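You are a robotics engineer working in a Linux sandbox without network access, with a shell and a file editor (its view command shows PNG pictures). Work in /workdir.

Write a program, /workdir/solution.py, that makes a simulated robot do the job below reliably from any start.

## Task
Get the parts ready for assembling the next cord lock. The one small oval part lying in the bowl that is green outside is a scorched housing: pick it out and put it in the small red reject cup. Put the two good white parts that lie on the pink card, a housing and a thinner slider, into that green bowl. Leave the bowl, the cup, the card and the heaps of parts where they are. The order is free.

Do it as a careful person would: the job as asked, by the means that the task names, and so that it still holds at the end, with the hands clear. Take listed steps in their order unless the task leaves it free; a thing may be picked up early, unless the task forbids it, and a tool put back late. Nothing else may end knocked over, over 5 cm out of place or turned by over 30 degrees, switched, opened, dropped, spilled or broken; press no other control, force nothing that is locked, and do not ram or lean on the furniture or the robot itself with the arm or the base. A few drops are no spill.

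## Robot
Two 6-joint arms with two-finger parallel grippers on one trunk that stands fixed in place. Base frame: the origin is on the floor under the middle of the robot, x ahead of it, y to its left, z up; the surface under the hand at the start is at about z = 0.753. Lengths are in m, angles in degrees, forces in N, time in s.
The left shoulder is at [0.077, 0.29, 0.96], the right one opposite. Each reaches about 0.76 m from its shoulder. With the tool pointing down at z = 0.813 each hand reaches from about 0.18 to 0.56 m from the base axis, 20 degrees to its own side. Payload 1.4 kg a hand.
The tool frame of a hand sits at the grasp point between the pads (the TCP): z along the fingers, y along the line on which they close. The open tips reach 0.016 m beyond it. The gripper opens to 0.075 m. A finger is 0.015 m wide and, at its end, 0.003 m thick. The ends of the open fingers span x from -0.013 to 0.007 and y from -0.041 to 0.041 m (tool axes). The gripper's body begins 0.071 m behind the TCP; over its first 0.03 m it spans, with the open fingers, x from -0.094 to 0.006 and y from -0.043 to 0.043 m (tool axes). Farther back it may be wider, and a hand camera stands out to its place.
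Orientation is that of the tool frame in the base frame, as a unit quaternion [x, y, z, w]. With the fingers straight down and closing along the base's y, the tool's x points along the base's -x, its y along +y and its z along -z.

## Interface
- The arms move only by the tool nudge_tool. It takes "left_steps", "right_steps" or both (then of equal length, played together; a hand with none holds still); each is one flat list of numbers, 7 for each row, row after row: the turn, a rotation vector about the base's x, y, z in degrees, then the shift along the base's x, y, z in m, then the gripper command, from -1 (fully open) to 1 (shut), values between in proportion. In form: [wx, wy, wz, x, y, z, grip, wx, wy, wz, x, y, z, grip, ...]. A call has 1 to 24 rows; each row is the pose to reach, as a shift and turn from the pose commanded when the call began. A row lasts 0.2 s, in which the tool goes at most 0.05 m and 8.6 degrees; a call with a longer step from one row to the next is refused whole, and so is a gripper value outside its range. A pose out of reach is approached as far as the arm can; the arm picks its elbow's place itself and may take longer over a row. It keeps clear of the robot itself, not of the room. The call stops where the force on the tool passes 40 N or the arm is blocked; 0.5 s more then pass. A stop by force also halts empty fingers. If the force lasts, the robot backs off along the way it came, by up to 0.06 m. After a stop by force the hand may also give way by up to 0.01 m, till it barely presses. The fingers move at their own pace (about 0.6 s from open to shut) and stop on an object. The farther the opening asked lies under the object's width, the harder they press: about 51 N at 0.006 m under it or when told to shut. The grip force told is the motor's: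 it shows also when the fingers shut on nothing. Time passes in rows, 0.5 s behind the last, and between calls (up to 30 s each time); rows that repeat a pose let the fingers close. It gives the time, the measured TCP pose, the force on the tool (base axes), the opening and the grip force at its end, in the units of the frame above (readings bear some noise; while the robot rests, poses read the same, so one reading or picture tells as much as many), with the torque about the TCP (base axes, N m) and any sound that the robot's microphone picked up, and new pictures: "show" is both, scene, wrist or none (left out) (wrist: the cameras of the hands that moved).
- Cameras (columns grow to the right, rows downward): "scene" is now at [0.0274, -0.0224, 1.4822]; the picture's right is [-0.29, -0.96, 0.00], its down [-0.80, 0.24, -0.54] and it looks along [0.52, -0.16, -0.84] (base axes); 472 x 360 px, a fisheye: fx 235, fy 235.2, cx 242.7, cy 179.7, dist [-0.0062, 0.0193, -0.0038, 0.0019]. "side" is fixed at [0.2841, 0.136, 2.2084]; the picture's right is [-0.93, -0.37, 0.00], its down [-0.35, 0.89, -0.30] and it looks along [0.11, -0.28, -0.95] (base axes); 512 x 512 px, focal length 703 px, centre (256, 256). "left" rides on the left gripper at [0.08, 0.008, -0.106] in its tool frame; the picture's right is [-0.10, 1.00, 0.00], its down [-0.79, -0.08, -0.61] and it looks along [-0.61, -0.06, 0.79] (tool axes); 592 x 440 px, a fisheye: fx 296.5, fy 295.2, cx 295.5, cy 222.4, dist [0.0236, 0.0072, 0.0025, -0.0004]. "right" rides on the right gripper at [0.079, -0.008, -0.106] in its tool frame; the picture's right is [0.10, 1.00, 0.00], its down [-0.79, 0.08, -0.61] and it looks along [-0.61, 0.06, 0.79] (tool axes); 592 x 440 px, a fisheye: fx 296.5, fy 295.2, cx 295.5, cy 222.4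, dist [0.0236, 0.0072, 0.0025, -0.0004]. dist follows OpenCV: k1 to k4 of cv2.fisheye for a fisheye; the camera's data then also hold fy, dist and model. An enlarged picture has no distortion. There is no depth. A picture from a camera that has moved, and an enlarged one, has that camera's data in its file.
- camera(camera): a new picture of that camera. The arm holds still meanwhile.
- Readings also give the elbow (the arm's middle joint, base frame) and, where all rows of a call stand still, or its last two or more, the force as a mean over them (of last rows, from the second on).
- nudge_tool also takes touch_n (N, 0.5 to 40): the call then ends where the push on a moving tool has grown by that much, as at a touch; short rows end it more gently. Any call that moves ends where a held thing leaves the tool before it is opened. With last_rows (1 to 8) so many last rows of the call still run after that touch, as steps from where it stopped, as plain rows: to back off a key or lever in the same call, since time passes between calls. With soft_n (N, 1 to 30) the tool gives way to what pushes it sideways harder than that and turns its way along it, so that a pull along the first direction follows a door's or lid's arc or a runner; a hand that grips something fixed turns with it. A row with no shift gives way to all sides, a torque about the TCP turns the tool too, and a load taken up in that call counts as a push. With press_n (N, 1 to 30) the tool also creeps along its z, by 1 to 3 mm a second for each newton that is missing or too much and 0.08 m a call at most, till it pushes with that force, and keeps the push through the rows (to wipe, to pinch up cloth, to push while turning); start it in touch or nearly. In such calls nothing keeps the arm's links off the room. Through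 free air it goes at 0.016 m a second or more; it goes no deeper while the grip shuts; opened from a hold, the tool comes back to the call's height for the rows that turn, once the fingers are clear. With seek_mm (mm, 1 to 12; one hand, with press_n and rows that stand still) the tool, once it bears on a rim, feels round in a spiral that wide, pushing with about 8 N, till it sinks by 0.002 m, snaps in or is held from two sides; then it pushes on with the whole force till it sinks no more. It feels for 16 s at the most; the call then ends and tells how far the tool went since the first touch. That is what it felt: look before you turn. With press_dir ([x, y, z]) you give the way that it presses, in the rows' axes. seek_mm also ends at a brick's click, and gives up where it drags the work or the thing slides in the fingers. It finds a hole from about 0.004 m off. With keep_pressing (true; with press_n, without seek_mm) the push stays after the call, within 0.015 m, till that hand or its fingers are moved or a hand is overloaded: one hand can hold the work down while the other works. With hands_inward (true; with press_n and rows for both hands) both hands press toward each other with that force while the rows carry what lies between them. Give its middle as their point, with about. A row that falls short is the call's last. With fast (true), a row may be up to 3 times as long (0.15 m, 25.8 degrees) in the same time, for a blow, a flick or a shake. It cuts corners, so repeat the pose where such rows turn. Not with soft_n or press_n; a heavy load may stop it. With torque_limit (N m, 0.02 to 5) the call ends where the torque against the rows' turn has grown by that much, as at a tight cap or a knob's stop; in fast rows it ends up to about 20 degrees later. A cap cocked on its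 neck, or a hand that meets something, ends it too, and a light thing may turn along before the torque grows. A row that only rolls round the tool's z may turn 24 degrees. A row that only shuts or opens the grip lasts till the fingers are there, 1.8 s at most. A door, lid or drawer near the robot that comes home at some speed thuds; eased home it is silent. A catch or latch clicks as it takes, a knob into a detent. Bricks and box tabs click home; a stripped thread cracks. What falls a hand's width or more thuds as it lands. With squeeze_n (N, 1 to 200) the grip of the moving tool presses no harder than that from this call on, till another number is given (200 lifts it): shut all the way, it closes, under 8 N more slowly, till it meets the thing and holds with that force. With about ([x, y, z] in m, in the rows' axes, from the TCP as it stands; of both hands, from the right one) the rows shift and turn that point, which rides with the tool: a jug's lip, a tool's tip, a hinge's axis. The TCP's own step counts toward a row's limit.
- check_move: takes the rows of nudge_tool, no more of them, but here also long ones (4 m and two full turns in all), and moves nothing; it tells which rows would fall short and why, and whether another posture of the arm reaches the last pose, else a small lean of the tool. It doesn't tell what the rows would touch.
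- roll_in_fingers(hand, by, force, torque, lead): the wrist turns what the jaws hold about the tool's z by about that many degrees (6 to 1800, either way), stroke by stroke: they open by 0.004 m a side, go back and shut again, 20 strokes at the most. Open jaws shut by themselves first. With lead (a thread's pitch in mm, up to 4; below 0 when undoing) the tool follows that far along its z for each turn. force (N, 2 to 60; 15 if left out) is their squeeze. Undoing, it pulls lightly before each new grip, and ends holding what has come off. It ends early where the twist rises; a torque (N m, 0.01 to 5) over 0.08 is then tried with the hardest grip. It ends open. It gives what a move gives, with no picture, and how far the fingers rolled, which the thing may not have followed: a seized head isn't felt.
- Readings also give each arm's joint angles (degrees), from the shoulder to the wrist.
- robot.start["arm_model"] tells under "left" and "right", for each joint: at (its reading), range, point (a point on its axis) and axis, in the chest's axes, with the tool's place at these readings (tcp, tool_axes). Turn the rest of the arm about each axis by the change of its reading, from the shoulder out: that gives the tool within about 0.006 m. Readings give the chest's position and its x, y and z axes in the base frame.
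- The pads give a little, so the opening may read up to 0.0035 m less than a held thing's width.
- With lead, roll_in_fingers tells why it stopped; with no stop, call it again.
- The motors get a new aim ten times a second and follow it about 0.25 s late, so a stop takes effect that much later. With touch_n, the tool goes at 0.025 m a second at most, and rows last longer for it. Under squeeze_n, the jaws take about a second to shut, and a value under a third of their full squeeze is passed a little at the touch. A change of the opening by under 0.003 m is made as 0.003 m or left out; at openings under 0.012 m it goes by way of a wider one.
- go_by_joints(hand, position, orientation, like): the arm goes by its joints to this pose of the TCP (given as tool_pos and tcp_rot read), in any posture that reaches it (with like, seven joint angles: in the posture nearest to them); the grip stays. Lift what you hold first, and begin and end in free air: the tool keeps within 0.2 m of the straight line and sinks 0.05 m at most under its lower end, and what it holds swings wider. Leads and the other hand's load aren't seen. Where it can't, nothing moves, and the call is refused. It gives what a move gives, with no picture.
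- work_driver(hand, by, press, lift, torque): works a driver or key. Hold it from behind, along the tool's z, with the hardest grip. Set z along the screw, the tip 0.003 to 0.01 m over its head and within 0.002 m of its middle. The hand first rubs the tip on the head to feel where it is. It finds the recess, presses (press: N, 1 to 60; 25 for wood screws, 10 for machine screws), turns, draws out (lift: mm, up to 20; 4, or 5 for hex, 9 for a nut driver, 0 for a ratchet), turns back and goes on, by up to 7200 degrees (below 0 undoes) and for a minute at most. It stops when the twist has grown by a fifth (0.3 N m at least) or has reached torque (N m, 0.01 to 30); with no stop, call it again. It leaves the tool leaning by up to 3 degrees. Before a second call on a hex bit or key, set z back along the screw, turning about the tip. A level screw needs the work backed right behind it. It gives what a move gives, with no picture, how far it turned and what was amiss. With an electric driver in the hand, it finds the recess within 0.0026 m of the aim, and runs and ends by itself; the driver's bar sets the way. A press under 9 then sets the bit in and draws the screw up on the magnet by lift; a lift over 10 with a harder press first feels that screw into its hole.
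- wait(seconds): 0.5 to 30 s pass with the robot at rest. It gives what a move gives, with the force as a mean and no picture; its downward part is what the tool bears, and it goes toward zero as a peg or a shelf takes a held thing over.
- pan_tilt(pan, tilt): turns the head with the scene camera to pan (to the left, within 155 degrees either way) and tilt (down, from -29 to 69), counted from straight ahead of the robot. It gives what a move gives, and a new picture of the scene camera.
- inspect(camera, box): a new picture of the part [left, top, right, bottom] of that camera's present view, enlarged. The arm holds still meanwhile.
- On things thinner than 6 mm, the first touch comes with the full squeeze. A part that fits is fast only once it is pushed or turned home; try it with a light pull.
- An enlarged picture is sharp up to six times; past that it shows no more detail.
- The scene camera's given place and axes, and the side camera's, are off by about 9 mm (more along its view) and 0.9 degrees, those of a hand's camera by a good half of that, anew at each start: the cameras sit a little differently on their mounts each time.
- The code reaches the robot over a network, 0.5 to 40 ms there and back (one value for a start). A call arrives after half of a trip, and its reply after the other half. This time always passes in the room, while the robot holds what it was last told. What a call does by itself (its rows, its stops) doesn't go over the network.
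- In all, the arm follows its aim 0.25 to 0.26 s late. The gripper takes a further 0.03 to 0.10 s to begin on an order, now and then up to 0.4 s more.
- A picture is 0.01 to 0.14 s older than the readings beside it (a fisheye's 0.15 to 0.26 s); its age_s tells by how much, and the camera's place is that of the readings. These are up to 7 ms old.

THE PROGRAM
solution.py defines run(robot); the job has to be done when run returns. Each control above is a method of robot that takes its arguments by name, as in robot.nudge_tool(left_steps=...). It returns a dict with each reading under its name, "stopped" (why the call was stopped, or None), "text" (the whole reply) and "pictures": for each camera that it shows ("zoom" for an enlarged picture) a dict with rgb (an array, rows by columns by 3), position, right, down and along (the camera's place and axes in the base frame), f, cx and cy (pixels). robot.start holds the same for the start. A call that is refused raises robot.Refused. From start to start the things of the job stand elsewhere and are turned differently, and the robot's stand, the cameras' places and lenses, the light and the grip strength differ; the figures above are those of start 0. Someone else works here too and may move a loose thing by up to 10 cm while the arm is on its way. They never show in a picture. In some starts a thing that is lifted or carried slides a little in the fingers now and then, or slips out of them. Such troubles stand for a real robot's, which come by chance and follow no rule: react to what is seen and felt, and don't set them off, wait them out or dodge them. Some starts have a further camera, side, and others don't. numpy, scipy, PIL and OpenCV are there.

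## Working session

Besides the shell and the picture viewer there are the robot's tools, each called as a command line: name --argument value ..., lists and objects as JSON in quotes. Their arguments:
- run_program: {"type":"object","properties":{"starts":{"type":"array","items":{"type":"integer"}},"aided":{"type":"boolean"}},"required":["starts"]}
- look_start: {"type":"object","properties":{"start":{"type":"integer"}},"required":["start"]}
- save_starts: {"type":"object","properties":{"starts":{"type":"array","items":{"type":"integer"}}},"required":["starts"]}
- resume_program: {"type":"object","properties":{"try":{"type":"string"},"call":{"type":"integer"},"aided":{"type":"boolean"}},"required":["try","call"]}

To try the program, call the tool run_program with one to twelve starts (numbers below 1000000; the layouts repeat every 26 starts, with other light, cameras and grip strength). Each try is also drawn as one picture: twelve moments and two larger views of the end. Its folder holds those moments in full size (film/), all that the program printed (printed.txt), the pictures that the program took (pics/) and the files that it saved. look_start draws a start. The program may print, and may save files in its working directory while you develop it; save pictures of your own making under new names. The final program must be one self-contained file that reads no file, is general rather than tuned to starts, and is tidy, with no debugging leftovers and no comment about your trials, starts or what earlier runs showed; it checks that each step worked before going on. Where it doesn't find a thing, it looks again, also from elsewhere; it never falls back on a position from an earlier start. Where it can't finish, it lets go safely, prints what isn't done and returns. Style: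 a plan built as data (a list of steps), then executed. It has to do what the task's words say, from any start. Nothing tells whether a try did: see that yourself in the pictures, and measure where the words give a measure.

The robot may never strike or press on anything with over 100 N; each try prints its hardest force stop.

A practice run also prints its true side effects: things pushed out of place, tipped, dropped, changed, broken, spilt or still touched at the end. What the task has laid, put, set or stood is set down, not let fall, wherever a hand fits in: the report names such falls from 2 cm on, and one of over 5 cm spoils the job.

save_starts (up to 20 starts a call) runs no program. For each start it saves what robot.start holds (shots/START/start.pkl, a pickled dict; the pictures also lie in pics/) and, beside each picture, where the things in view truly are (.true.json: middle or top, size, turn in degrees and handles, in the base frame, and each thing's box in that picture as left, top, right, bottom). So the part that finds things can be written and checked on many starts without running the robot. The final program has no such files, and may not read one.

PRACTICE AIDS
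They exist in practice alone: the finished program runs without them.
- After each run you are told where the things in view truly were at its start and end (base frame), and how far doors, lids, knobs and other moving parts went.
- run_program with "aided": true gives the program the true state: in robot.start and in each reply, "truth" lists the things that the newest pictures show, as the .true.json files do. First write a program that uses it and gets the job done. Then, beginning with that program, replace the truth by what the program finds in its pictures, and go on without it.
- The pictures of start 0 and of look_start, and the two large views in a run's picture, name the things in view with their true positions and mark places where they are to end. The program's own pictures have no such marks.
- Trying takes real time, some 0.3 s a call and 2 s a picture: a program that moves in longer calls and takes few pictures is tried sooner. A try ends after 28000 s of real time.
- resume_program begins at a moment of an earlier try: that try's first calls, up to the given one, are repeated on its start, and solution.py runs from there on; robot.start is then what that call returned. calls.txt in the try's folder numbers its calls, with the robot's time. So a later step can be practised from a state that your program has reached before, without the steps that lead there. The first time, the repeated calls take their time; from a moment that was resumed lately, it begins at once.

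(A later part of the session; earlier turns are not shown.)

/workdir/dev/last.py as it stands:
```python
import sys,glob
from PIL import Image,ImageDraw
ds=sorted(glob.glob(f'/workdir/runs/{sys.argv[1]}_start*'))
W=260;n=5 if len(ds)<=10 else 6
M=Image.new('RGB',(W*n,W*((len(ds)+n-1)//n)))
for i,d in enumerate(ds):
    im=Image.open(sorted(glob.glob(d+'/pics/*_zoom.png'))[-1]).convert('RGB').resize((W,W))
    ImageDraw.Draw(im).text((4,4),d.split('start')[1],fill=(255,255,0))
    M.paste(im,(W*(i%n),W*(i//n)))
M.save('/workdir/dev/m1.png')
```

View /workdir/dev/m1.png

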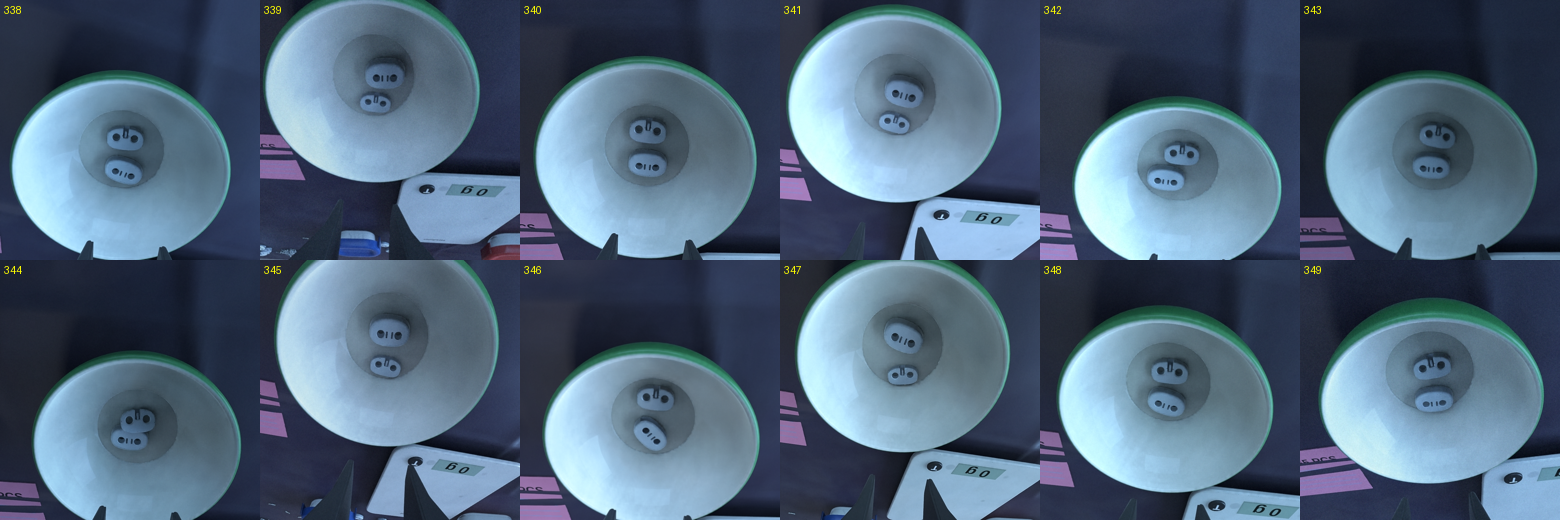

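run_program --starts '[350,351,352,353,354,355,356,357,358,359,360,361]'

```text
start 350: the program ran to its end; ended at 228 s after 209 calls; force stops 0; side effects: none; picture: runs/053_start350/film.png
truly, at the start (base frame, m): scorched cord lock housing middle [0.43, 0.05, 0.761], turned 90.0 degrees; reject cup middle [0.355, -0.105, 0.768], turned -107.0 degrees; cord lock housing middle [0.53, -0.06, 0.754], turned 90.0 degrees; weighing bowl middle [0.43, 0.05, 0.775], turned 90.0 degrees; cord lock slider middle [0.531, -0.1, 0.753], turned 90.0 degrees; cord lock housing middle [0.77, -0.613, 0.768], turned 10.0 degrees; cord lock housing middle [0.745, -0.606, 0.766], turned -152.0 degrees; cord lock housing middle [0.737, -0.595, 0.76], turned -102.0 degrees; cord lock housing middle [0.77, -0.577, 0.763], turned 168.0 degrees; cord lock housing middle [0.759, -0.588, 0.769], turned 123.0 degrees; cord lock housing middle [0.783, -0.588, 0.767], turned 174.0 degrees; cord lock housing middle [0.742, -0.579, 0.765], turned 139.0 degrees; cord lock housing middle [0.712, -0.606, 0.759], turned -32.0 degrees; cord lock housing middle [0.731, -0.626, 0.766], turned -59.0 degrees; cord lock housing middle [0.764, -0.565, 0.77], turned 23.0 degrees; cord lock housing middle [0.752, -0.536, 0.757], turned -139.0 degrees
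truly, at the end (base frame, m): scorched cord lock housing middle [0.363, -0.117, 0.761], turned 122.0 degrees; reject cup middle [0.355, -0.105, 0.768], turned -107.0 degrees; cord lock housing middle [0.422, 0.053, 0.761], turned 89.0 degrees; weighing bowl middle [0.43, 0.05, 0.775], turned 90.0 degrees; cord lock slider middle [0.446, 0.051, 0.76], turned 89.0 degrees; cord lock housing middle [0.77, -0.613, 0.768], turned 10.0 degrees; cord lock housing middle [0.745, -0.606, 0.766], turned -152.0 degrees; cord lock housing middle [0.737, -0.595, 0.76], turned -102.0 degrees; cord lock housing middle [0.77, -0.577, 0.763], turned 168.0 degrees; cord lock housing middle [0.759, -0.588, 0.769], turned 123.0 degrees; cord lock housing middle [0.783, -0.588, 0.767], turned 174.0 degrees; cord lock housing middle [0.742, -0.579, 0.765], turned 139.0 degrees; cord lock housing middle [0.712, -0.606, 0.759], turned -32.0 degrees; cord lock housing middle [0.731, -0.626, 0.766], turned -59.0 degrees; cord lock housing middle [0.764, -0.565, 0.77], turned 23.0 degrees; cord lock housing middle [0.752, -0.536, 0.757], turned -139.0 degrees
Done.

start 351: the program ran to its end; ended at 256 s after 229 calls; force stops 0; side effects: none; picture: runs/053_start351/film.png
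truly, at the start (base frame, m): scorched cord lock housing middle [0.38, 0.1, 0.761], turned 90.0 degrees; reject cup middle [0.295, -0.07, 0.768], turned 54.0 degrees; cord lock housing middle [0.48, -0.01, 0.754], turned 90.0 degrees; weighing bowl middle [0.38, 0.1, 0.775], turned 90.0 degrees; cord lock slider middle [0.481, -0.05, 0.753], turned 90.0 degrees; cord lock housing middle [0.72, -0.563, 0.768], turned 10.0 degrees; cord lock housing middle [0.694, -0.556, 0.766], turned -152.0 degrees; cord lock housing middle [0.72, -0.527, 0.763], turned 168.0 degrees; cord lock housing middle [0.709, -0.539, 0.769], turned 123.0 degrees; cord lock housing middle [0.733, -0.538, 0.767], turned 174.0 degrees; cord lock housing middle [0.692, -0.529, 0.765], turned 139.0 degrees; cord lock housing middle [0.662, -0.557, 0.759], turned -32.0 degrees; cord lock housing middle [0.681, -0.577, 0.766], turned -59.0 degrees; cord lock housing middle [0.714, -0.515, 0.77], turned 23.0 degrees; cord lock housing middle [0.702, -0.486, 0.757], turned -139.0 degrees; cord lock housing middle [0.691, -0.507, 0.76], turned 6.0 degrees
truly, at the end (base frame, m): scorched cord lock housing middle [0.285, -0.062, 0.761], turned 143.0 degrees; reject cup middle [0.294, -0.07, 0.768], turned 55.0 degrees; cord lock housing middle [0.37, 0.104, 0.761], turned 79.0 degrees; weighing bowl middle [0.38, 0.1, 0.775], turned 90.0 degrees; cord lock slider middle [0.398, 0.096, 0.76], turned 80.0 degrees; cord lock housing middle [0.72, -0.563, 0.768], turned 10.0 degrees; cord lock housing middle [0.694, -0.556, 0.766], turned -152.0 degrees; cord lock housing middle [0.72, -0.527, 0.763], turned 168.0 degrees; cord lock housing middle [0.709, -0.539, 0.769], turned 123.0 degrees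; cord lock housing middle [0.733, -0.538, 0.767], turned 174.0 degrees; cord lock housing middle [0.692, -0.529, 0.765], turned 139.0 degrees; cord lock housing middle [0.662, -0.557, 0.759], turned -32.0 degrees; cord lock housing middle [0.681, -0.577, 0.766], turned -59.0 degrees; cord lock housing middle [0.714, -0.515, 0.77], turned 23.0 degrees; cord lock housing middle [0.691, -0.507, 0.76], turned 6.0 degrees; cord lock housing middle [0.674, -0.564, 0.768], turned 114.0 degrees
Done.

start 352: the program ran to its end; ended at 220 s after 196 calls; force stops 0; side effects: none; picture: runs/053_start352/film.png
truly, at the start (base frame, m): scorched cord lock housing middle [0.43, 0.0, 0.761], turned 90.0 degrees; reject cup middle [0.362, -0.23, 0.768], turned 9.0 degrees; cord lock housing middle [0.53, -0.11, 0.754], turned 90.0 degrees; weighing bowl middle [0.43, 0.0, 0.775], turned 90.0 degrees; cord lock slider middle [0.531, -0.15, 0.753], turned 90.0 degrees; cord lock housing middle [0.77, -0.663, 0.768], turned 10.0 degrees; cord lock housing middle [0.744, -0.656, 0.766], turned -152.0 degrees; cord lock housing middle [0.77, -0.627, 0.763], turned 168.0 degrees; cord lock housing middle [0.759, -0.639, 0.769], turned 123.0 degrees; cord lock housing middle [0.783, -0.638, 0.767], turned 174.0 degrees; cord lock housing middle [0.742, -0.629, 0.765], turned 139.0 degrees; cord lock housing middle [0.712, -0.657, 0.759], turned -32.0 degrees; cord lock housing middle [0.731, -0.677, 0.766], turned -59.0 degrees; cord lock housing middle [0.764, -0.615, 0.77], turned 23.0 degrees; cord lock housing middle [0.752, -0.586, 0.757], turned -139.0 degrees; cord lock housing middle [0.741, -0.607, 0.76], turned 6.0 degrees
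truly, at the end (base frame, m): scorched cord lock housing middle [0.351, -0.222, 0.761], turned -45.0 degrees; reject cup middle [0.361, -0.23, 0.768], turned 9.0 degrees; cord lock housing middle [0.431, 0.012, 0.761], turned -158.0 degrees; weighing bowl middle [0.43, 0.0, 0.775], turned 90.0 degrees; cord lock slider middle [0.429, -0.009, 0.76], turned 178.0 degrees; cord lock housing middle [0.77, -0.663, 0.768], turned 10.0 degrees; cord lock housing middle [0.744, -0.656, 0.766], turned -152.0 degrees; cord lock housing middle [0.77, -0.627, 0.763], turned 168.0 degrees; cord lock housing middle [0.759, -0.639, 0.769], turned 123.0 degrees; cord lock housing middle [0.783, -0.638, 0.767], turned 174.0 degrees; cord lock housing middle [0.742, -0.629, 0.765], turned 139.0 degrees; cord lock housing middle [0.712, -0.657, 0.759], turned -32.0 degrees; cord lock housing middle [0.731, -0.677, 0.766], turned -59.0 degrees; cord lock housing middle [0.764, -0.615, 0.77], turned 23.0 degrees; cord lock housing middle [0.752, -0.586, 0.757], turned -139.0 degrees; cord lock housing middle [0.741, -0.607, 0.76], turned 6.0 degrees
Done.

start 353: the program ran to its end; ended at 250 s after 212 calls; force stops 0; side effects: none; picture: runs/053_start353/film.png
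truly, at the start (base frame, m): scorched cord lock housing middle [0.43, 0.05, 0.761], turned 90.0 degrees; reject cup middle [0.309, -0.111, 0.768], turned 94.0 degrees; cord lock housing middle [0.53, -0.06, 0.754], turned 90.0 degrees; weighing bowl middle [0.43, 0.05, 0.775], turned 90.0 degrees; cord lock slider middle [0.531, -0.1, 0.753], turned 90.0 degrees; cord lock housing middle [0.77, -0.613, 0.768], turned 10.0 degrees; cord lock housing middle [0.744, -0.606, 0.766], turned -152.0 degrees; cord lock housing middle [0.77, -0.577, 0.763], turned 168.0 degrees; cord lock housing middle [0.774, -0.608, 0.76], turned -83.0 degrees; cord lock housing middle [0.759, -0.589, 0.769], turned 123.0 degrees; cord lock housing middle [0.783, -0.588, 0.767], turned 174.0 degrees; cord lock housing middle [0.742, -0.579, 0.765], turned 139.0 degrees; cord lock housing middle [0.712, -0.607, 0.759], turned -32.0 degrees; cord lock housing middle [0.764, -0.565, 0.77], turned 23.0 degrees; cord lock housing middle [0.752, -0.536, 0.757], turned -139.0 degrees; cord lock housing middle [0.741, -0.557, 0.76], turned 6.0 degrees
truly, at the end (base frame, m): scorched cord lock housing middle [0.294, -0.11, 0.761], turned 173.0 degrees; reject cup middle [0.309, -0.111, 0.768], turned 94.0 degrees; cord lock housing middle [0.428, 0.062, 0.761], turned -141.0 degrees; weighing bowl middle [0.43, 0.05, 0.775], turned 90.0 degrees; cord lock slider middle [0.435, 0.041, 0.76], turned -165.0 degrees; cord lock housing middle [0.77, -0.613, 0.768], turned 10.0 degrees; cord lock housing middle [0.744, -0.606, 0.766], turned -152.0 degrees; cord lock housing middle [0.77, -0.577, 0.763], turned 168.0 degrees; cord lock housing middle [0.774, -0.608, 0.76], turned -83.0 degrees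; cord lock housing middle [0.759, -0.589, 0.769], turned 123.0 degrees; cord lock housing middle [0.783, -0.588, 0.767], turned 174.0 degrees; cord lock housing middle [0.742, -0.579, 0.765], turned 139.0 degrees; cord lock housing middle [0.712, -0.607, 0.759], turned -32.0 degrees; cord lock housing middle [0.764, -0.565, 0.77], turned 23.0 degrees; cord lock housing middle [0.741, -0.557, 0.76], turned 6.0 degrees; cord lock housing middle [0.724, -0.614, 0.768], turned 114.0 degrees
Done.

start 354: the program ran to its end; ended at 260 s after 235 calls; force stops 0; side effects: none; picture: runs/053_start354/film.png
truly, at the start (base frame, m): scorched cord lock housing middle [0.43, 0.05, 0.761], turned 90.0 degrees; reject cup middle [0.414, -0.087, 0.768], turned -38.0 degrees; cord lock housing middle [0.53, -0.06, 0.754], turned 90.0 degrees; weighing bowl middle [0.43, 0.05, 0.775], turned 90.0 degrees; cord lock slider middle [0.531, -0.1, 0.753], turned 90.0 degrees; cord lock housing middle [0.77, -0.613, 0.768], turned 10.0 degrees; cord lock housing middle [0.744, -0.606, 0.766], turned -152.0 degrees; cord lock housing middle [0.77, -0.577, 0.763], turned 168.0 degrees; cord lock housing middle [0.759, -0.589, 0.769], turned 123.0 degrees; cord lock housing middle [0.783, -0.588, 0.767], turned 174.0 degrees; cord lock housing middle [0.742, -0.579, 0.765], turned 139.0 degrees; cord lock housing middle [0.712, -0.607, 0.759], turned -32.0 degrees; cord lock housing middle [0.764, -0.565, 0.77], turned 23.0 degrees; cord lock housing middle [0.752, -0.536, 0.757], turned -139.0 degrees; cord lock housing middle [0.741, -0.557, 0.76], turned 6.0 degrees; cord lock housing middle [0.724, -0.614, 0.768], turned 114.0 degrees
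truly, at the end (base frame, m): scorched cord lock housing middle [0.429, -0.078, 0.761], turned 40.0 degrees; reject cup middle [0.416, -0.087, 0.768], turned -39.0 degrees; cord lock housing middle [0.421, 0.051, 0.761], turned 85.0 degrees; weighing bowl middle [0.43, 0.05, 0.775], turned 90.0 degrees; cord lock slider middle [0.446, 0.052, 0.76], turned 85.0 degrees; cord lock housing middle [0.77, -0.613, 0.768], turned 10.0 degrees; cord lock housing middle [0.744, -0.606, 0.766], turned -152.0 degrees; cord lock housing middle [0.77, -0.577, 0.763], turned 168.0 degrees; cord lock housing middle [0.759, -0.589, 0.769], turned 123.0 degrees; cord lock housing middle [0.783, -0.588, 0.767], turned 174.0 degrees; cord lock housing middle [0.742, -0.579, 0.765], turned 139.0 degrees; cord lock housing middle [0.712, -0.607, 0.759], turned -32.0 degrees; cord lock housing middle [0.764, -0.565, 0.77], turned 23.0 degrees; cord lock housing middle [0.752, -0.536, 0.757], turned -139.0 degrees; cord lock housing middle [0.741, -0.557, 0.76], turned 6.0 degrees; cord lock housing middle [0.724, -0.614, 0.768], turned 114.0 degrees
Done.

start 355: the program ran to its end; ended at 249 s after 220 calls; force stops 0; side effects: none; picture: runs/053_start355/film.png
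truly, at the start (base frame, m): scorched cord lock housing middle [0.43, 0.05, 0.761], turned 90.0 degrees; reject cup middle [0.438, -0.142, 0.768], turned -65.0 degrees; cord lock housing middle [0.53, -0.06, 0.754], turned 90.0 degrees; weighing bowl middle [0.43, 0.05, 0.775], turned 90.0 degrees; cord lock slider middle [0.531, -0.1, 0.753], turned 90.0 degrees; cord lock housing middle [0.77, -0.613, 0.768], turned 10.0 degrees; cord lock housing middle [0.744, -0.606, 0.766], turned -152.0 degrees; cord lock housing middle [0.736, -0.595, 0.76], turned -102.0 degrees; cord lock housing middle [0.77, -0.577, 0.763], turned 168.0 degrees; cord lock housing middle [0.759, -0.589, 0.769], turned 123.0 degrees; cord lock housing middle [0.783, -0.588, 0.767], turned 174.0 degrees; cord lock housing middle [0.742, -0.579, 0.765], turned 139.0 degrees; cord lock housing middle [0.712, -0.607, 0.759], turned -32.0 degrees; cord lock housing middle [0.731, -0.627, 0.766], turned -59.0 degrees; cord lock housing middle [0.764, -0.565, 0.77], turned 23.0 degrees; cord lock housing middle [0.752, -0.536, 0.757], turned -139.0 degrees
truly, at the end (base frame, m): scorched cord lock housing middle [0.45, -0.134, 0.761], turned 38.0 degrees; reject cup middle [0.438, -0.142, 0.768], turned -65.0 degrees; cord lock housing middle [0.441, 0.053, 0.761], turned 90.0 degrees; weighing bowl middle [0.43, 0.05, 0.775], turned 90.0 degrees; cord lock slider middle [0.42, 0.051, 0.76], turned 90.0 degrees; cord lock housing middle [0.77, -0.613, 0.768], turned 10.0 degrees; cord lock housing middle [0.744, -0.606, 0.766], turned -152.0 degrees; cord lock housing middle [0.736, -0.595, 0.76], turned -102.0 degrees; cord lock housing middle [0.77, -0.577, 0.763], turned 168.0 degrees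; cord lock housing middle [0.759, -0.589, 0.769], turned 123.0 degrees; cord lock housing middle [0.783, -0.588, 0.767], turned 174.0 degrees; cord lock housing middle [0.742, -0.579, 0.765], turned 139.0 degrees; cord lock housing middle [0.712, -0.607, 0.759], turned -32.0 degrees; cord lock housing middle [0.731, -0.627, 0.766], turned -59.0 degrees; cord lock housing middle [0.764, -0.565, 0.77], turned 23.0 degrees; cord lock housing middle [0.752, -0.536, 0.757], turned -139.0 degrees
Done.

start 356: the program ran to its end; ended at 258 s after 226 calls; force stops 0; side effects: none; picture: runs/053_start356/film.png
truly, at the start (base frame, m): scorched cord lock housing middle [0.43, 0.05, 0.761], turned 90.0 degrees; reject cup middle [0.304, -0.1, 0.768], turned -115.0 degrees; cord lock housing middle [0.53, -0.06, 0.754], turned 90.0 degrees; weighing bowl middle [0.43, 0.05, 0.775], turned 90.0 degrees; cord lock slider middle [0.531, -0.1, 0.753], turned 90.0 degrees; cord lock housing middle [0.77, -0.613, 0.768], turned 10.0 degrees; cord lock housing middle [0.745, -0.606, 0.766], turned -152.0 degrees; cord lock housing middle [0.77, -0.577, 0.763], turned 168.0 degrees; cord lock housing middle [0.759, -0.588, 0.769], turned 123.0 degrees; cord lock housing middle [0.783, -0.588, 0.767], turned 174.0 degrees; cord lock housing middle [0.742, -0.579, 0.765], turned 139.0 degrees; cord lock housing middle [0.712, -0.606, 0.759], turned -32.0 degrees; cord lock housing middle [0.731, -0.626, 0.766], turned -59.0 degrees; cord lock housing middle [0.764, -0.565, 0.77], turned 23.0 degrees; cord lock housing middle [0.752, -0.536, 0.757], turned -139.0 degrees; cord lock housing middle [0.742, -0.557, 0.76], turned 6.0 degrees
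truly, at the end (base frame, m): scorched cord lock housing middle [0.318, -0.112, 0.761], turned 131.0 degrees; reject cup middle [0.304, -0.1, 0.768], turned -115.0 degrees; cord lock housing middle [0.428, 0.061, 0.761], turned -139.0 degrees; weighing bowl middle [0.43, 0.05, 0.775], turned 90.0 degrees; cord lock slider middle [0.432, 0.041, 0.76], turned -152.0 degrees; cord lock housing middle [0.77, -0.613, 0.768], turned 10.0 degrees; cord lock housing middle [0.745, -0.606, 0.766], turned -152.0 degrees; cord lock housing middle [0.77, -0.577, 0.763], turned 168.0 degrees; cord lock housing middle [0.759, -0.588, 0.769], turned 123.0 degrees; cord lock housing middle [0.783, -0.588, 0.767], turned 174.0 degrees; cord lock housing middle [0.742, -0.579, 0.765], turned 139.0 degrees; cord lock housing middle [0.712, -0.606, 0.759], turned -32.0 degrees; cord lock housing middle [0.764, -0.565, 0.77], turned 23.0 degrees; cord lock housing middle [0.752, -0.536, 0.757], turned -139.0 degrees; cord lock housing middle [0.742, -0.557, 0.76], turned 6.0 degrees; cord lock housing middle [0.725, -0.614, 0.768], turned 114.0 degrees
Done.

start 357: the program ran to its end; ended at 211 s after 218 calls; force stops 0; side effects: none; picture: runs/053_start357/film.png
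truly, at the start (base frame, m): scorched cord lock housing middle [0.339, -0.269, 0.761], turned 45.0 degrees; reject cup middle [0.202, -0.214, 0.768], turned -8.0 degrees; cord lock housing middle [0.332, -0.417, 0.754], turned 45.0 degrees; weighing bowl middle [0.339, -0.269, 0.775], turned 45.0 degrees; cord lock slider middle [0.305, -0.446, 0.753], turned 45.0 degrees; cord lock housing middle [0.111, -0.978, 0.768], turned -35.0 degrees; cord lock housing middle [0.098, -0.955, 0.766], turned 163.0 degrees; cord lock housing middle [0.136, -0.953, 0.763], turned 123.0 degrees; cord lock housing middle [0.12, -0.953, 0.769], turned 78.0 degrees; cord lock housing middle [0.115, -0.934, 0.765], turned 94.0 degrees; cord lock housing middle [0.074, -0.932, 0.759], turned -77.0 degrees; cord lock housing middle [0.14, -0.94, 0.77], turned -22.0 degrees; cord lock housing middle [0.153, -0.911, 0.757], turned 176.0 degrees; cord lock housing middle [0.13, -0.918, 0.76], turned -39.0 degrees; cord lock housing middle [0.078, -0.947, 0.768], turned 69.0 degrees; cord lock housing middle [0.094, -0.974, 0.759], turned -36.0 degrees
truly, at the end (base frame, m): scorched cord lock housing middle [0.191, -0.203, 0.761], turned -11.0 degrees; reject cup middle [0.203, -0.213, 0.768], turned -8.0 degrees; cord lock housing middle [0.339, -0.278, 0.761], turned 36.0 degrees; weighing bowl middle [0.339, -0.269, 0.775], turned 45.0 degrees; cord lock slider middle [0.334, -0.259, 0.76], turned 36.0 degrees; cord lock housing middle [0.113, -0.92, 0.753], turned 100.0 degrees; cord lock housing middle [0.111, -0.978, 0.768], turned -35.0 degrees; cord lock housing middle [0.098, -0.955, 0.766], turned 163.0 degrees; cord lock housing middle [0.136, -0.953, 0.763], turned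 123.0 degrees; cord lock housing middle [0.12, -0.953, 0.769], turned 78.0 degrees; cord lock housing middle [0.115, -0.934, 0.765], turned 94.0 degrees; cord lock housing middle [0.074, -0.932, 0.759], turned -77.0 degrees; cord lock housing middle [0.14, -0.94, 0.77], turned -22.0 degrees; cord lock housing middle [0.153, -0.911, 0.757], turned 176.0 degrees; cord lock housing middle [0.13, -0.918, 0.76], turned -39.0 degrees; cord lock housing middle [0.078, -0.947, 0.768], turned 69.0 degrees
Done.

start 358: the program ran to its end; ended at 258 s after 217 calls; force stops 0; side effects: none; picture: runs/053_start358/film.png
truly, at the start (base frame, m): scorched cord lock housing middle [0.48, 0.05, 0.761], turned 90.0 degrees; reject cup middle [0.399, -0.175, 0.768], turned 156.0 degrees; cord lock housing middle [0.58, -0.06, 0.754], turned 90.0 degrees; weighing bowl middle [0.48, 0.05, 0.775], turned 90.0 degrees; cord lock slider middle [0.581, -0.1, 0.753], turned 90.0 degrees; cord lock housing middle [0.82, -0.613, 0.768], turned 10.0 degrees; cord lock housing middle [0.795, -0.606, 0.766], turned -152.0 degrees; cord lock housing middle [0.82, -0.577, 0.763], turned 168.0 degrees; cord lock housing middle [0.809, -0.588, 0.769], turned 123.0 degrees; cord lock housing middle [0.833, -0.588, 0.767], turned 174.0 degrees; cord lock housing middle [0.792, -0.579, 0.765], turned 139.0 degrees; cord lock housing middle [0.762, -0.606, 0.759], turned -32.0 degrees; cord lock housing middle [0.781, -0.626, 0.766], turned -59.0 degrees; cord lock housing middle [0.814, -0.565, 0.77], turned 23.0 degrees; cord lock housing middle [0.802, -0.536, 0.757], turned -139.0 degrees; cord lock housing middle [0.792, -0.557, 0.76], turned 6.0 degrees
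truly, at the end (base frame, m): scorched cord lock housing middle [0.4, -0.182, 0.761], turned 99.0 degrees; reject cup middle [0.399, -0.175, 0.768], turned 156.0 degrees; cord lock housing middle [0.489, 0.054, 0.761], turned 111.0 degrees; weighing bowl middle [0.48, 0.05, 0.775], turned 90.0 degrees; cord lock slider middle [0.47, 0.046, 0.76], turned 111.0 degrees; cord lock housing middle [0.82, -0.613, 0.768], turned 10.0 degrees; cord lock housing middle [0.795, -0.606, 0.766], turned -152.0 degrees; cord lock housing middle [0.82, -0.577, 0.763], turned 168.0 degrees; cord lock housing middle [0.809, -0.588, 0.769], turned 123.0 degrees; cord lock housing middle [0.833, -0.588, 0.767], turned 174.0 degrees; cord lock housing middle [0.792, -0.579, 0.765], turned 139.0 degrees; cord lock housing middle [0.762, -0.606, 0.759], turned -32.0 degrees; cord lock housing middle [0.781, -0.626, 0.766], turned -59.0 degrees; cord lock housing middle [0.814, -0.565, 0.77], turned 23.0 degrees; cord lock housing middle [0.792, -0.557, 0.76], turned 6.0 degrees; cord lock housing middle [0.775, -0.614, 0.768], turned 114.0 degrees
Done.

start 359: the program ran to its end; ended at 261 s after 234 calls; force stops 0; side effects: none; picture: runs/053_start359/film.png
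truly, at the start (base frame, m): scorched cord lock housing middle [0.43, 0.1, 0.761], turned 90.0 degrees; reject cup middle [0.384, -0.036, 0.768], turned 163.0 degrees; cord lock housing middle [0.53, -0.01, 0.754], turned 90.0 degrees; weighing bowl middle [0.43, 0.1, 0.775], turned 90.0 degrees; cord lock slider middle [0.531, -0.05, 0.753], turned 90.0 degrees; cord lock housing middle [0.77, -0.563, 0.768], turned 10.0 degrees; cord lock housing middle [0.745, -0.556, 0.766], turned -152.0 degrees; cord lock housing middle [0.77, -0.527, 0.763], turned 168.0 degrees; cord lock housing middle [0.775, -0.558, 0.76], turned -83.0 degrees; cord lock housing middle [0.759, -0.538, 0.769], turned 123.0 degrees; cord lock housing middle [0.783, -0.538, 0.767], turned 174.0 degrees; cord lock housing middle [0.742, -0.529, 0.765], turned 139.0 degrees; cord lock housing middle [0.712, -0.556, 0.759], turned -32.0 degrees; cord lock housing middle [0.764, -0.515, 0.77], turned 23.0 degrees; cord lock housing middle [0.752, -0.486, 0.757], turned -139.0 degrees; cord lock housing middle [0.742, -0.507, 0.76], turned 6.0 degrees
truly, at the end (base frame, m): scorched cord lock housing middle [0.376, -0.044, 0.761], turned -135.0 degrees; reject cup middle [0.384, -0.036, 0.768], turned 163.0 degrees; cord lock housing middle [0.423, 0.105, 0.761], turned 80.0 degrees; weighing bowl middle [0.43, 0.1, 0.775], turned 90.0 degrees; cord lock slider middle [0.444, 0.102, 0.76], turned 90.0 degrees; cord lock housing middle [0.77, -0.563, 0.768], turned 10.0 degrees; cord lock housing middle [0.745, -0.556, 0.766], turned -152.0 degrees; cord lock housing middle [0.77, -0.527, 0.763], turned 168.0 degrees; cord lock housing middle [0.775, -0.558, 0.76], turned -83.0 degrees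; cord lock housing middle [0.759, -0.538, 0.769], turned 123.0 degrees; cord lock housing middle [0.783, -0.538, 0.767], turned 174.0 degrees; cord lock housing middle [0.742, -0.529, 0.765], turned 139.0 degrees; cord lock housing middle [0.712, -0.556, 0.759], turned -32.0 degrees; cord lock housing middle [0.764, -0.515, 0.77], turned 23.0 degrees; cord lock housing middle [0.742, -0.507, 0.76], turned 6.0 degrees; cord lock housing middle [0.725, -0.564, 0.768], turned 114.0 degrees
Done.

start 360: the program ran to its end; ended at 343 s after 281 calls; force stops 0; side effects: none; picture: runs/053_start360/film.png
truly, at the start (base frame, m): scorched cord lock housing middle [0.38, 0.1, 0.761], turned 90.0 degrees; reject cup middle [0.395, -0.189, 0.768], turned 9.0 degrees; cord lock housing middle [0.48, -0.01, 0.754], turned 90.0 degrees; weighing bowl middle [0.38, 0.1, 0.775], turned 90.0 degrees; cord lock slider middle [0.481, -0.05, 0.753], turned 90.0 degrees; cord lock housing middle [0.72, -0.563, 0.768], turned 10.0 degrees; cord lock housing middle [0.695, -0.556, 0.766], turned -152.0 degrees; cord lock housing middle [0.72, -0.527, 0.763], turned 168.0 degrees; cord lock housing middle [0.709, -0.538, 0.769], turned 123.0 degrees; cord lock housing middle [0.733, -0.538, 0.767], turned 174.0 degrees; cord lock housing middle [0.692, -0.529, 0.765], turned 139.0 degrees; cord lock housing middle [0.662, -0.556, 0.759], turned -32.0 degrees; cord lock housing middle [0.681, -0.576, 0.766], turned -59.0 degrees; cord lock housing middle [0.714, -0.515, 0.77], turned 23.0 degrees; cord lock housing middle [0.702, -0.486, 0.757], turned -139.0 degrees; cord lock housing middle [0.692, -0.507, 0.76], turned 6.0 degrees
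truly, at the end (base frame, m): scorched cord lock housing middle [0.387, -0.182, 0.761], turned -35.0 degrees; reject cup middle [0.395, -0.189, 0.768], turned 9.0 degrees; cord lock housing middle [0.39, 0.106, 0.761], turned 75.0 degrees; weighing bowl middle [0.38, 0.1, 0.775], turned 90.0 degrees; cord lock slider middle [0.373, 0.099, 0.76], turned 101.0 degrees; cord lock housing middle [0.72, -0.563, 0.768], turned 10.0 degrees; cord lock housing middle [0.695, -0.556, 0.766], turned -152.0 degrees; cord lock housing middle [0.72, -0.527, 0.763], turned 168.0 degrees; cord lock housing middle [0.709, -0.538, 0.769], turned 123.0 degrees; cord lock housing middle [0.733, -0.538, 0.767], turned 174.0 degrees; cord lock housing middle [0.692, -0.529, 0.765], turned 139.0 degrees; cord lock housing middle [0.662, -0.556, 0.759], turned -32.0 degrees; cord lock housing middle [0.681, -0.576, 0.766], turned -59.0 degrees; cord lock housing middle [0.714, -0.515, 0.77], turned 23.0 degrees; cord lock housing middle [0.702, -0.486, 0.757], turned -139.0 degrees; cord lock housing middle [0.692, -0.507, 0.76], turned 6.0 degrees
Done.

start 361: the program ran to its end; ended at 241 s after 223 calls; force stops 0; side effects: none; picture: runs/053_start361/film.png
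truly, at the start (base frame, m): scorched cord lock housing middle [0.43, 0.05, 0.761], turned 90.0 degrees; reject cup middle [0.289, -0.164, 0.768], turned 17.0 degrees; cord lock housing middle [0.53, -0.06, 0.754], turned 90.0 degrees; weighing bowl middle [0.43, 0.05, 0.775], turned 90.0 degrees; cord lock slider middle [0.531, -0.1, 0.753], turned 90.0 degrees; cord lock housing middle [0.77, -0.613, 0.768], turned 10.0 degrees; cord lock housing middle [0.745, -0.606, 0.766], turned -152.0 degrees; cord lock housing middle [0.77, -0.577, 0.763], turned 168.0 degrees; cord lock housing middle [0.759, -0.588, 0.769], turned 123.0 degrees; cord lock housing middle [0.783, -0.588, 0.767], turned 174.0 degrees; cord lock housing middle [0.742, -0.579, 0.765], turned 139.0 degrees; cord lock housing middle [0.712, -0.606, 0.759], turned -32.0 degrees; cord lock housing middle [0.764, -0.565, 0.77], turned 23.0 degrees; cord lock housing middle [0.752, -0.536, 0.757], turned -139.0 degrees; cord lock housing middle [0.742, -0.557, 0.76], turned 6.0 degrees; cord lock housing middle [0.725, -0.614, 0.768], turned 114.0 degrees
truly, at the end (base frame, m): scorched cord lock housing middle [0.279, -0.151, 0.761], turned -40.0 degrees; reject cup middle [0.287, -0.165, 0.768], turned 19.0 degrees; cord lock housing middle [0.439, 0.051, 0.761], turned 89.0 degrees; weighing bowl middle [0.43, 0.05, 0.775], turned 90.0 degrees; cord lock slider middle [0.422, 0.052, 0.76], turned 97.0 degrees; cord lock housing middle [0.77, -0.613, 0.768], turned 10.0 degrees; cord lock housing middle [0.745, -0.606, 0.766], turned -152.0 degrees; cord lock housing middle [0.77, -0.577, 0.763], turned 168.0 degrees; cord lock housing middle [0.759, -0.588, 0.769], turned 123.0 degrees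; cord lock housing middle [0.783, -0.588, 0.767], turned 174.0 degrees; cord lock housing middle [0.742, -0.579, 0.765], turned 139.0 degrees; cord lock housing middle [0.712, -0.606, 0.759], turned -32.0 degrees; cord lock housing middle [0.764, -0.565, 0.77], turned 23.0 degrees; cord lock housing middle [0.752, -0.536, 0.757], turned -139.0 degrees; cord lock housing middle [0.742, -0.557, 0.76], turned 6.0 degrees; cord lock housing middle [0.725, -0.614, 0.768], turned 114.0 degrees
Done.
```

```bash
cd /workdir && python dev/last.py 053 && python -c "
import random; r=random.SystemRandom(); s=[r.randrange(1000,1000000) for _ in range(10)]; print(s,[x%26 for x in s])"
```

```text
[718894, 160278, 15872, 703104, 541107, 585960, 405558, 916304, 15257, 850653] [20, 14, 12, 12, 21, 24, 10, 12, 21, 11]
```

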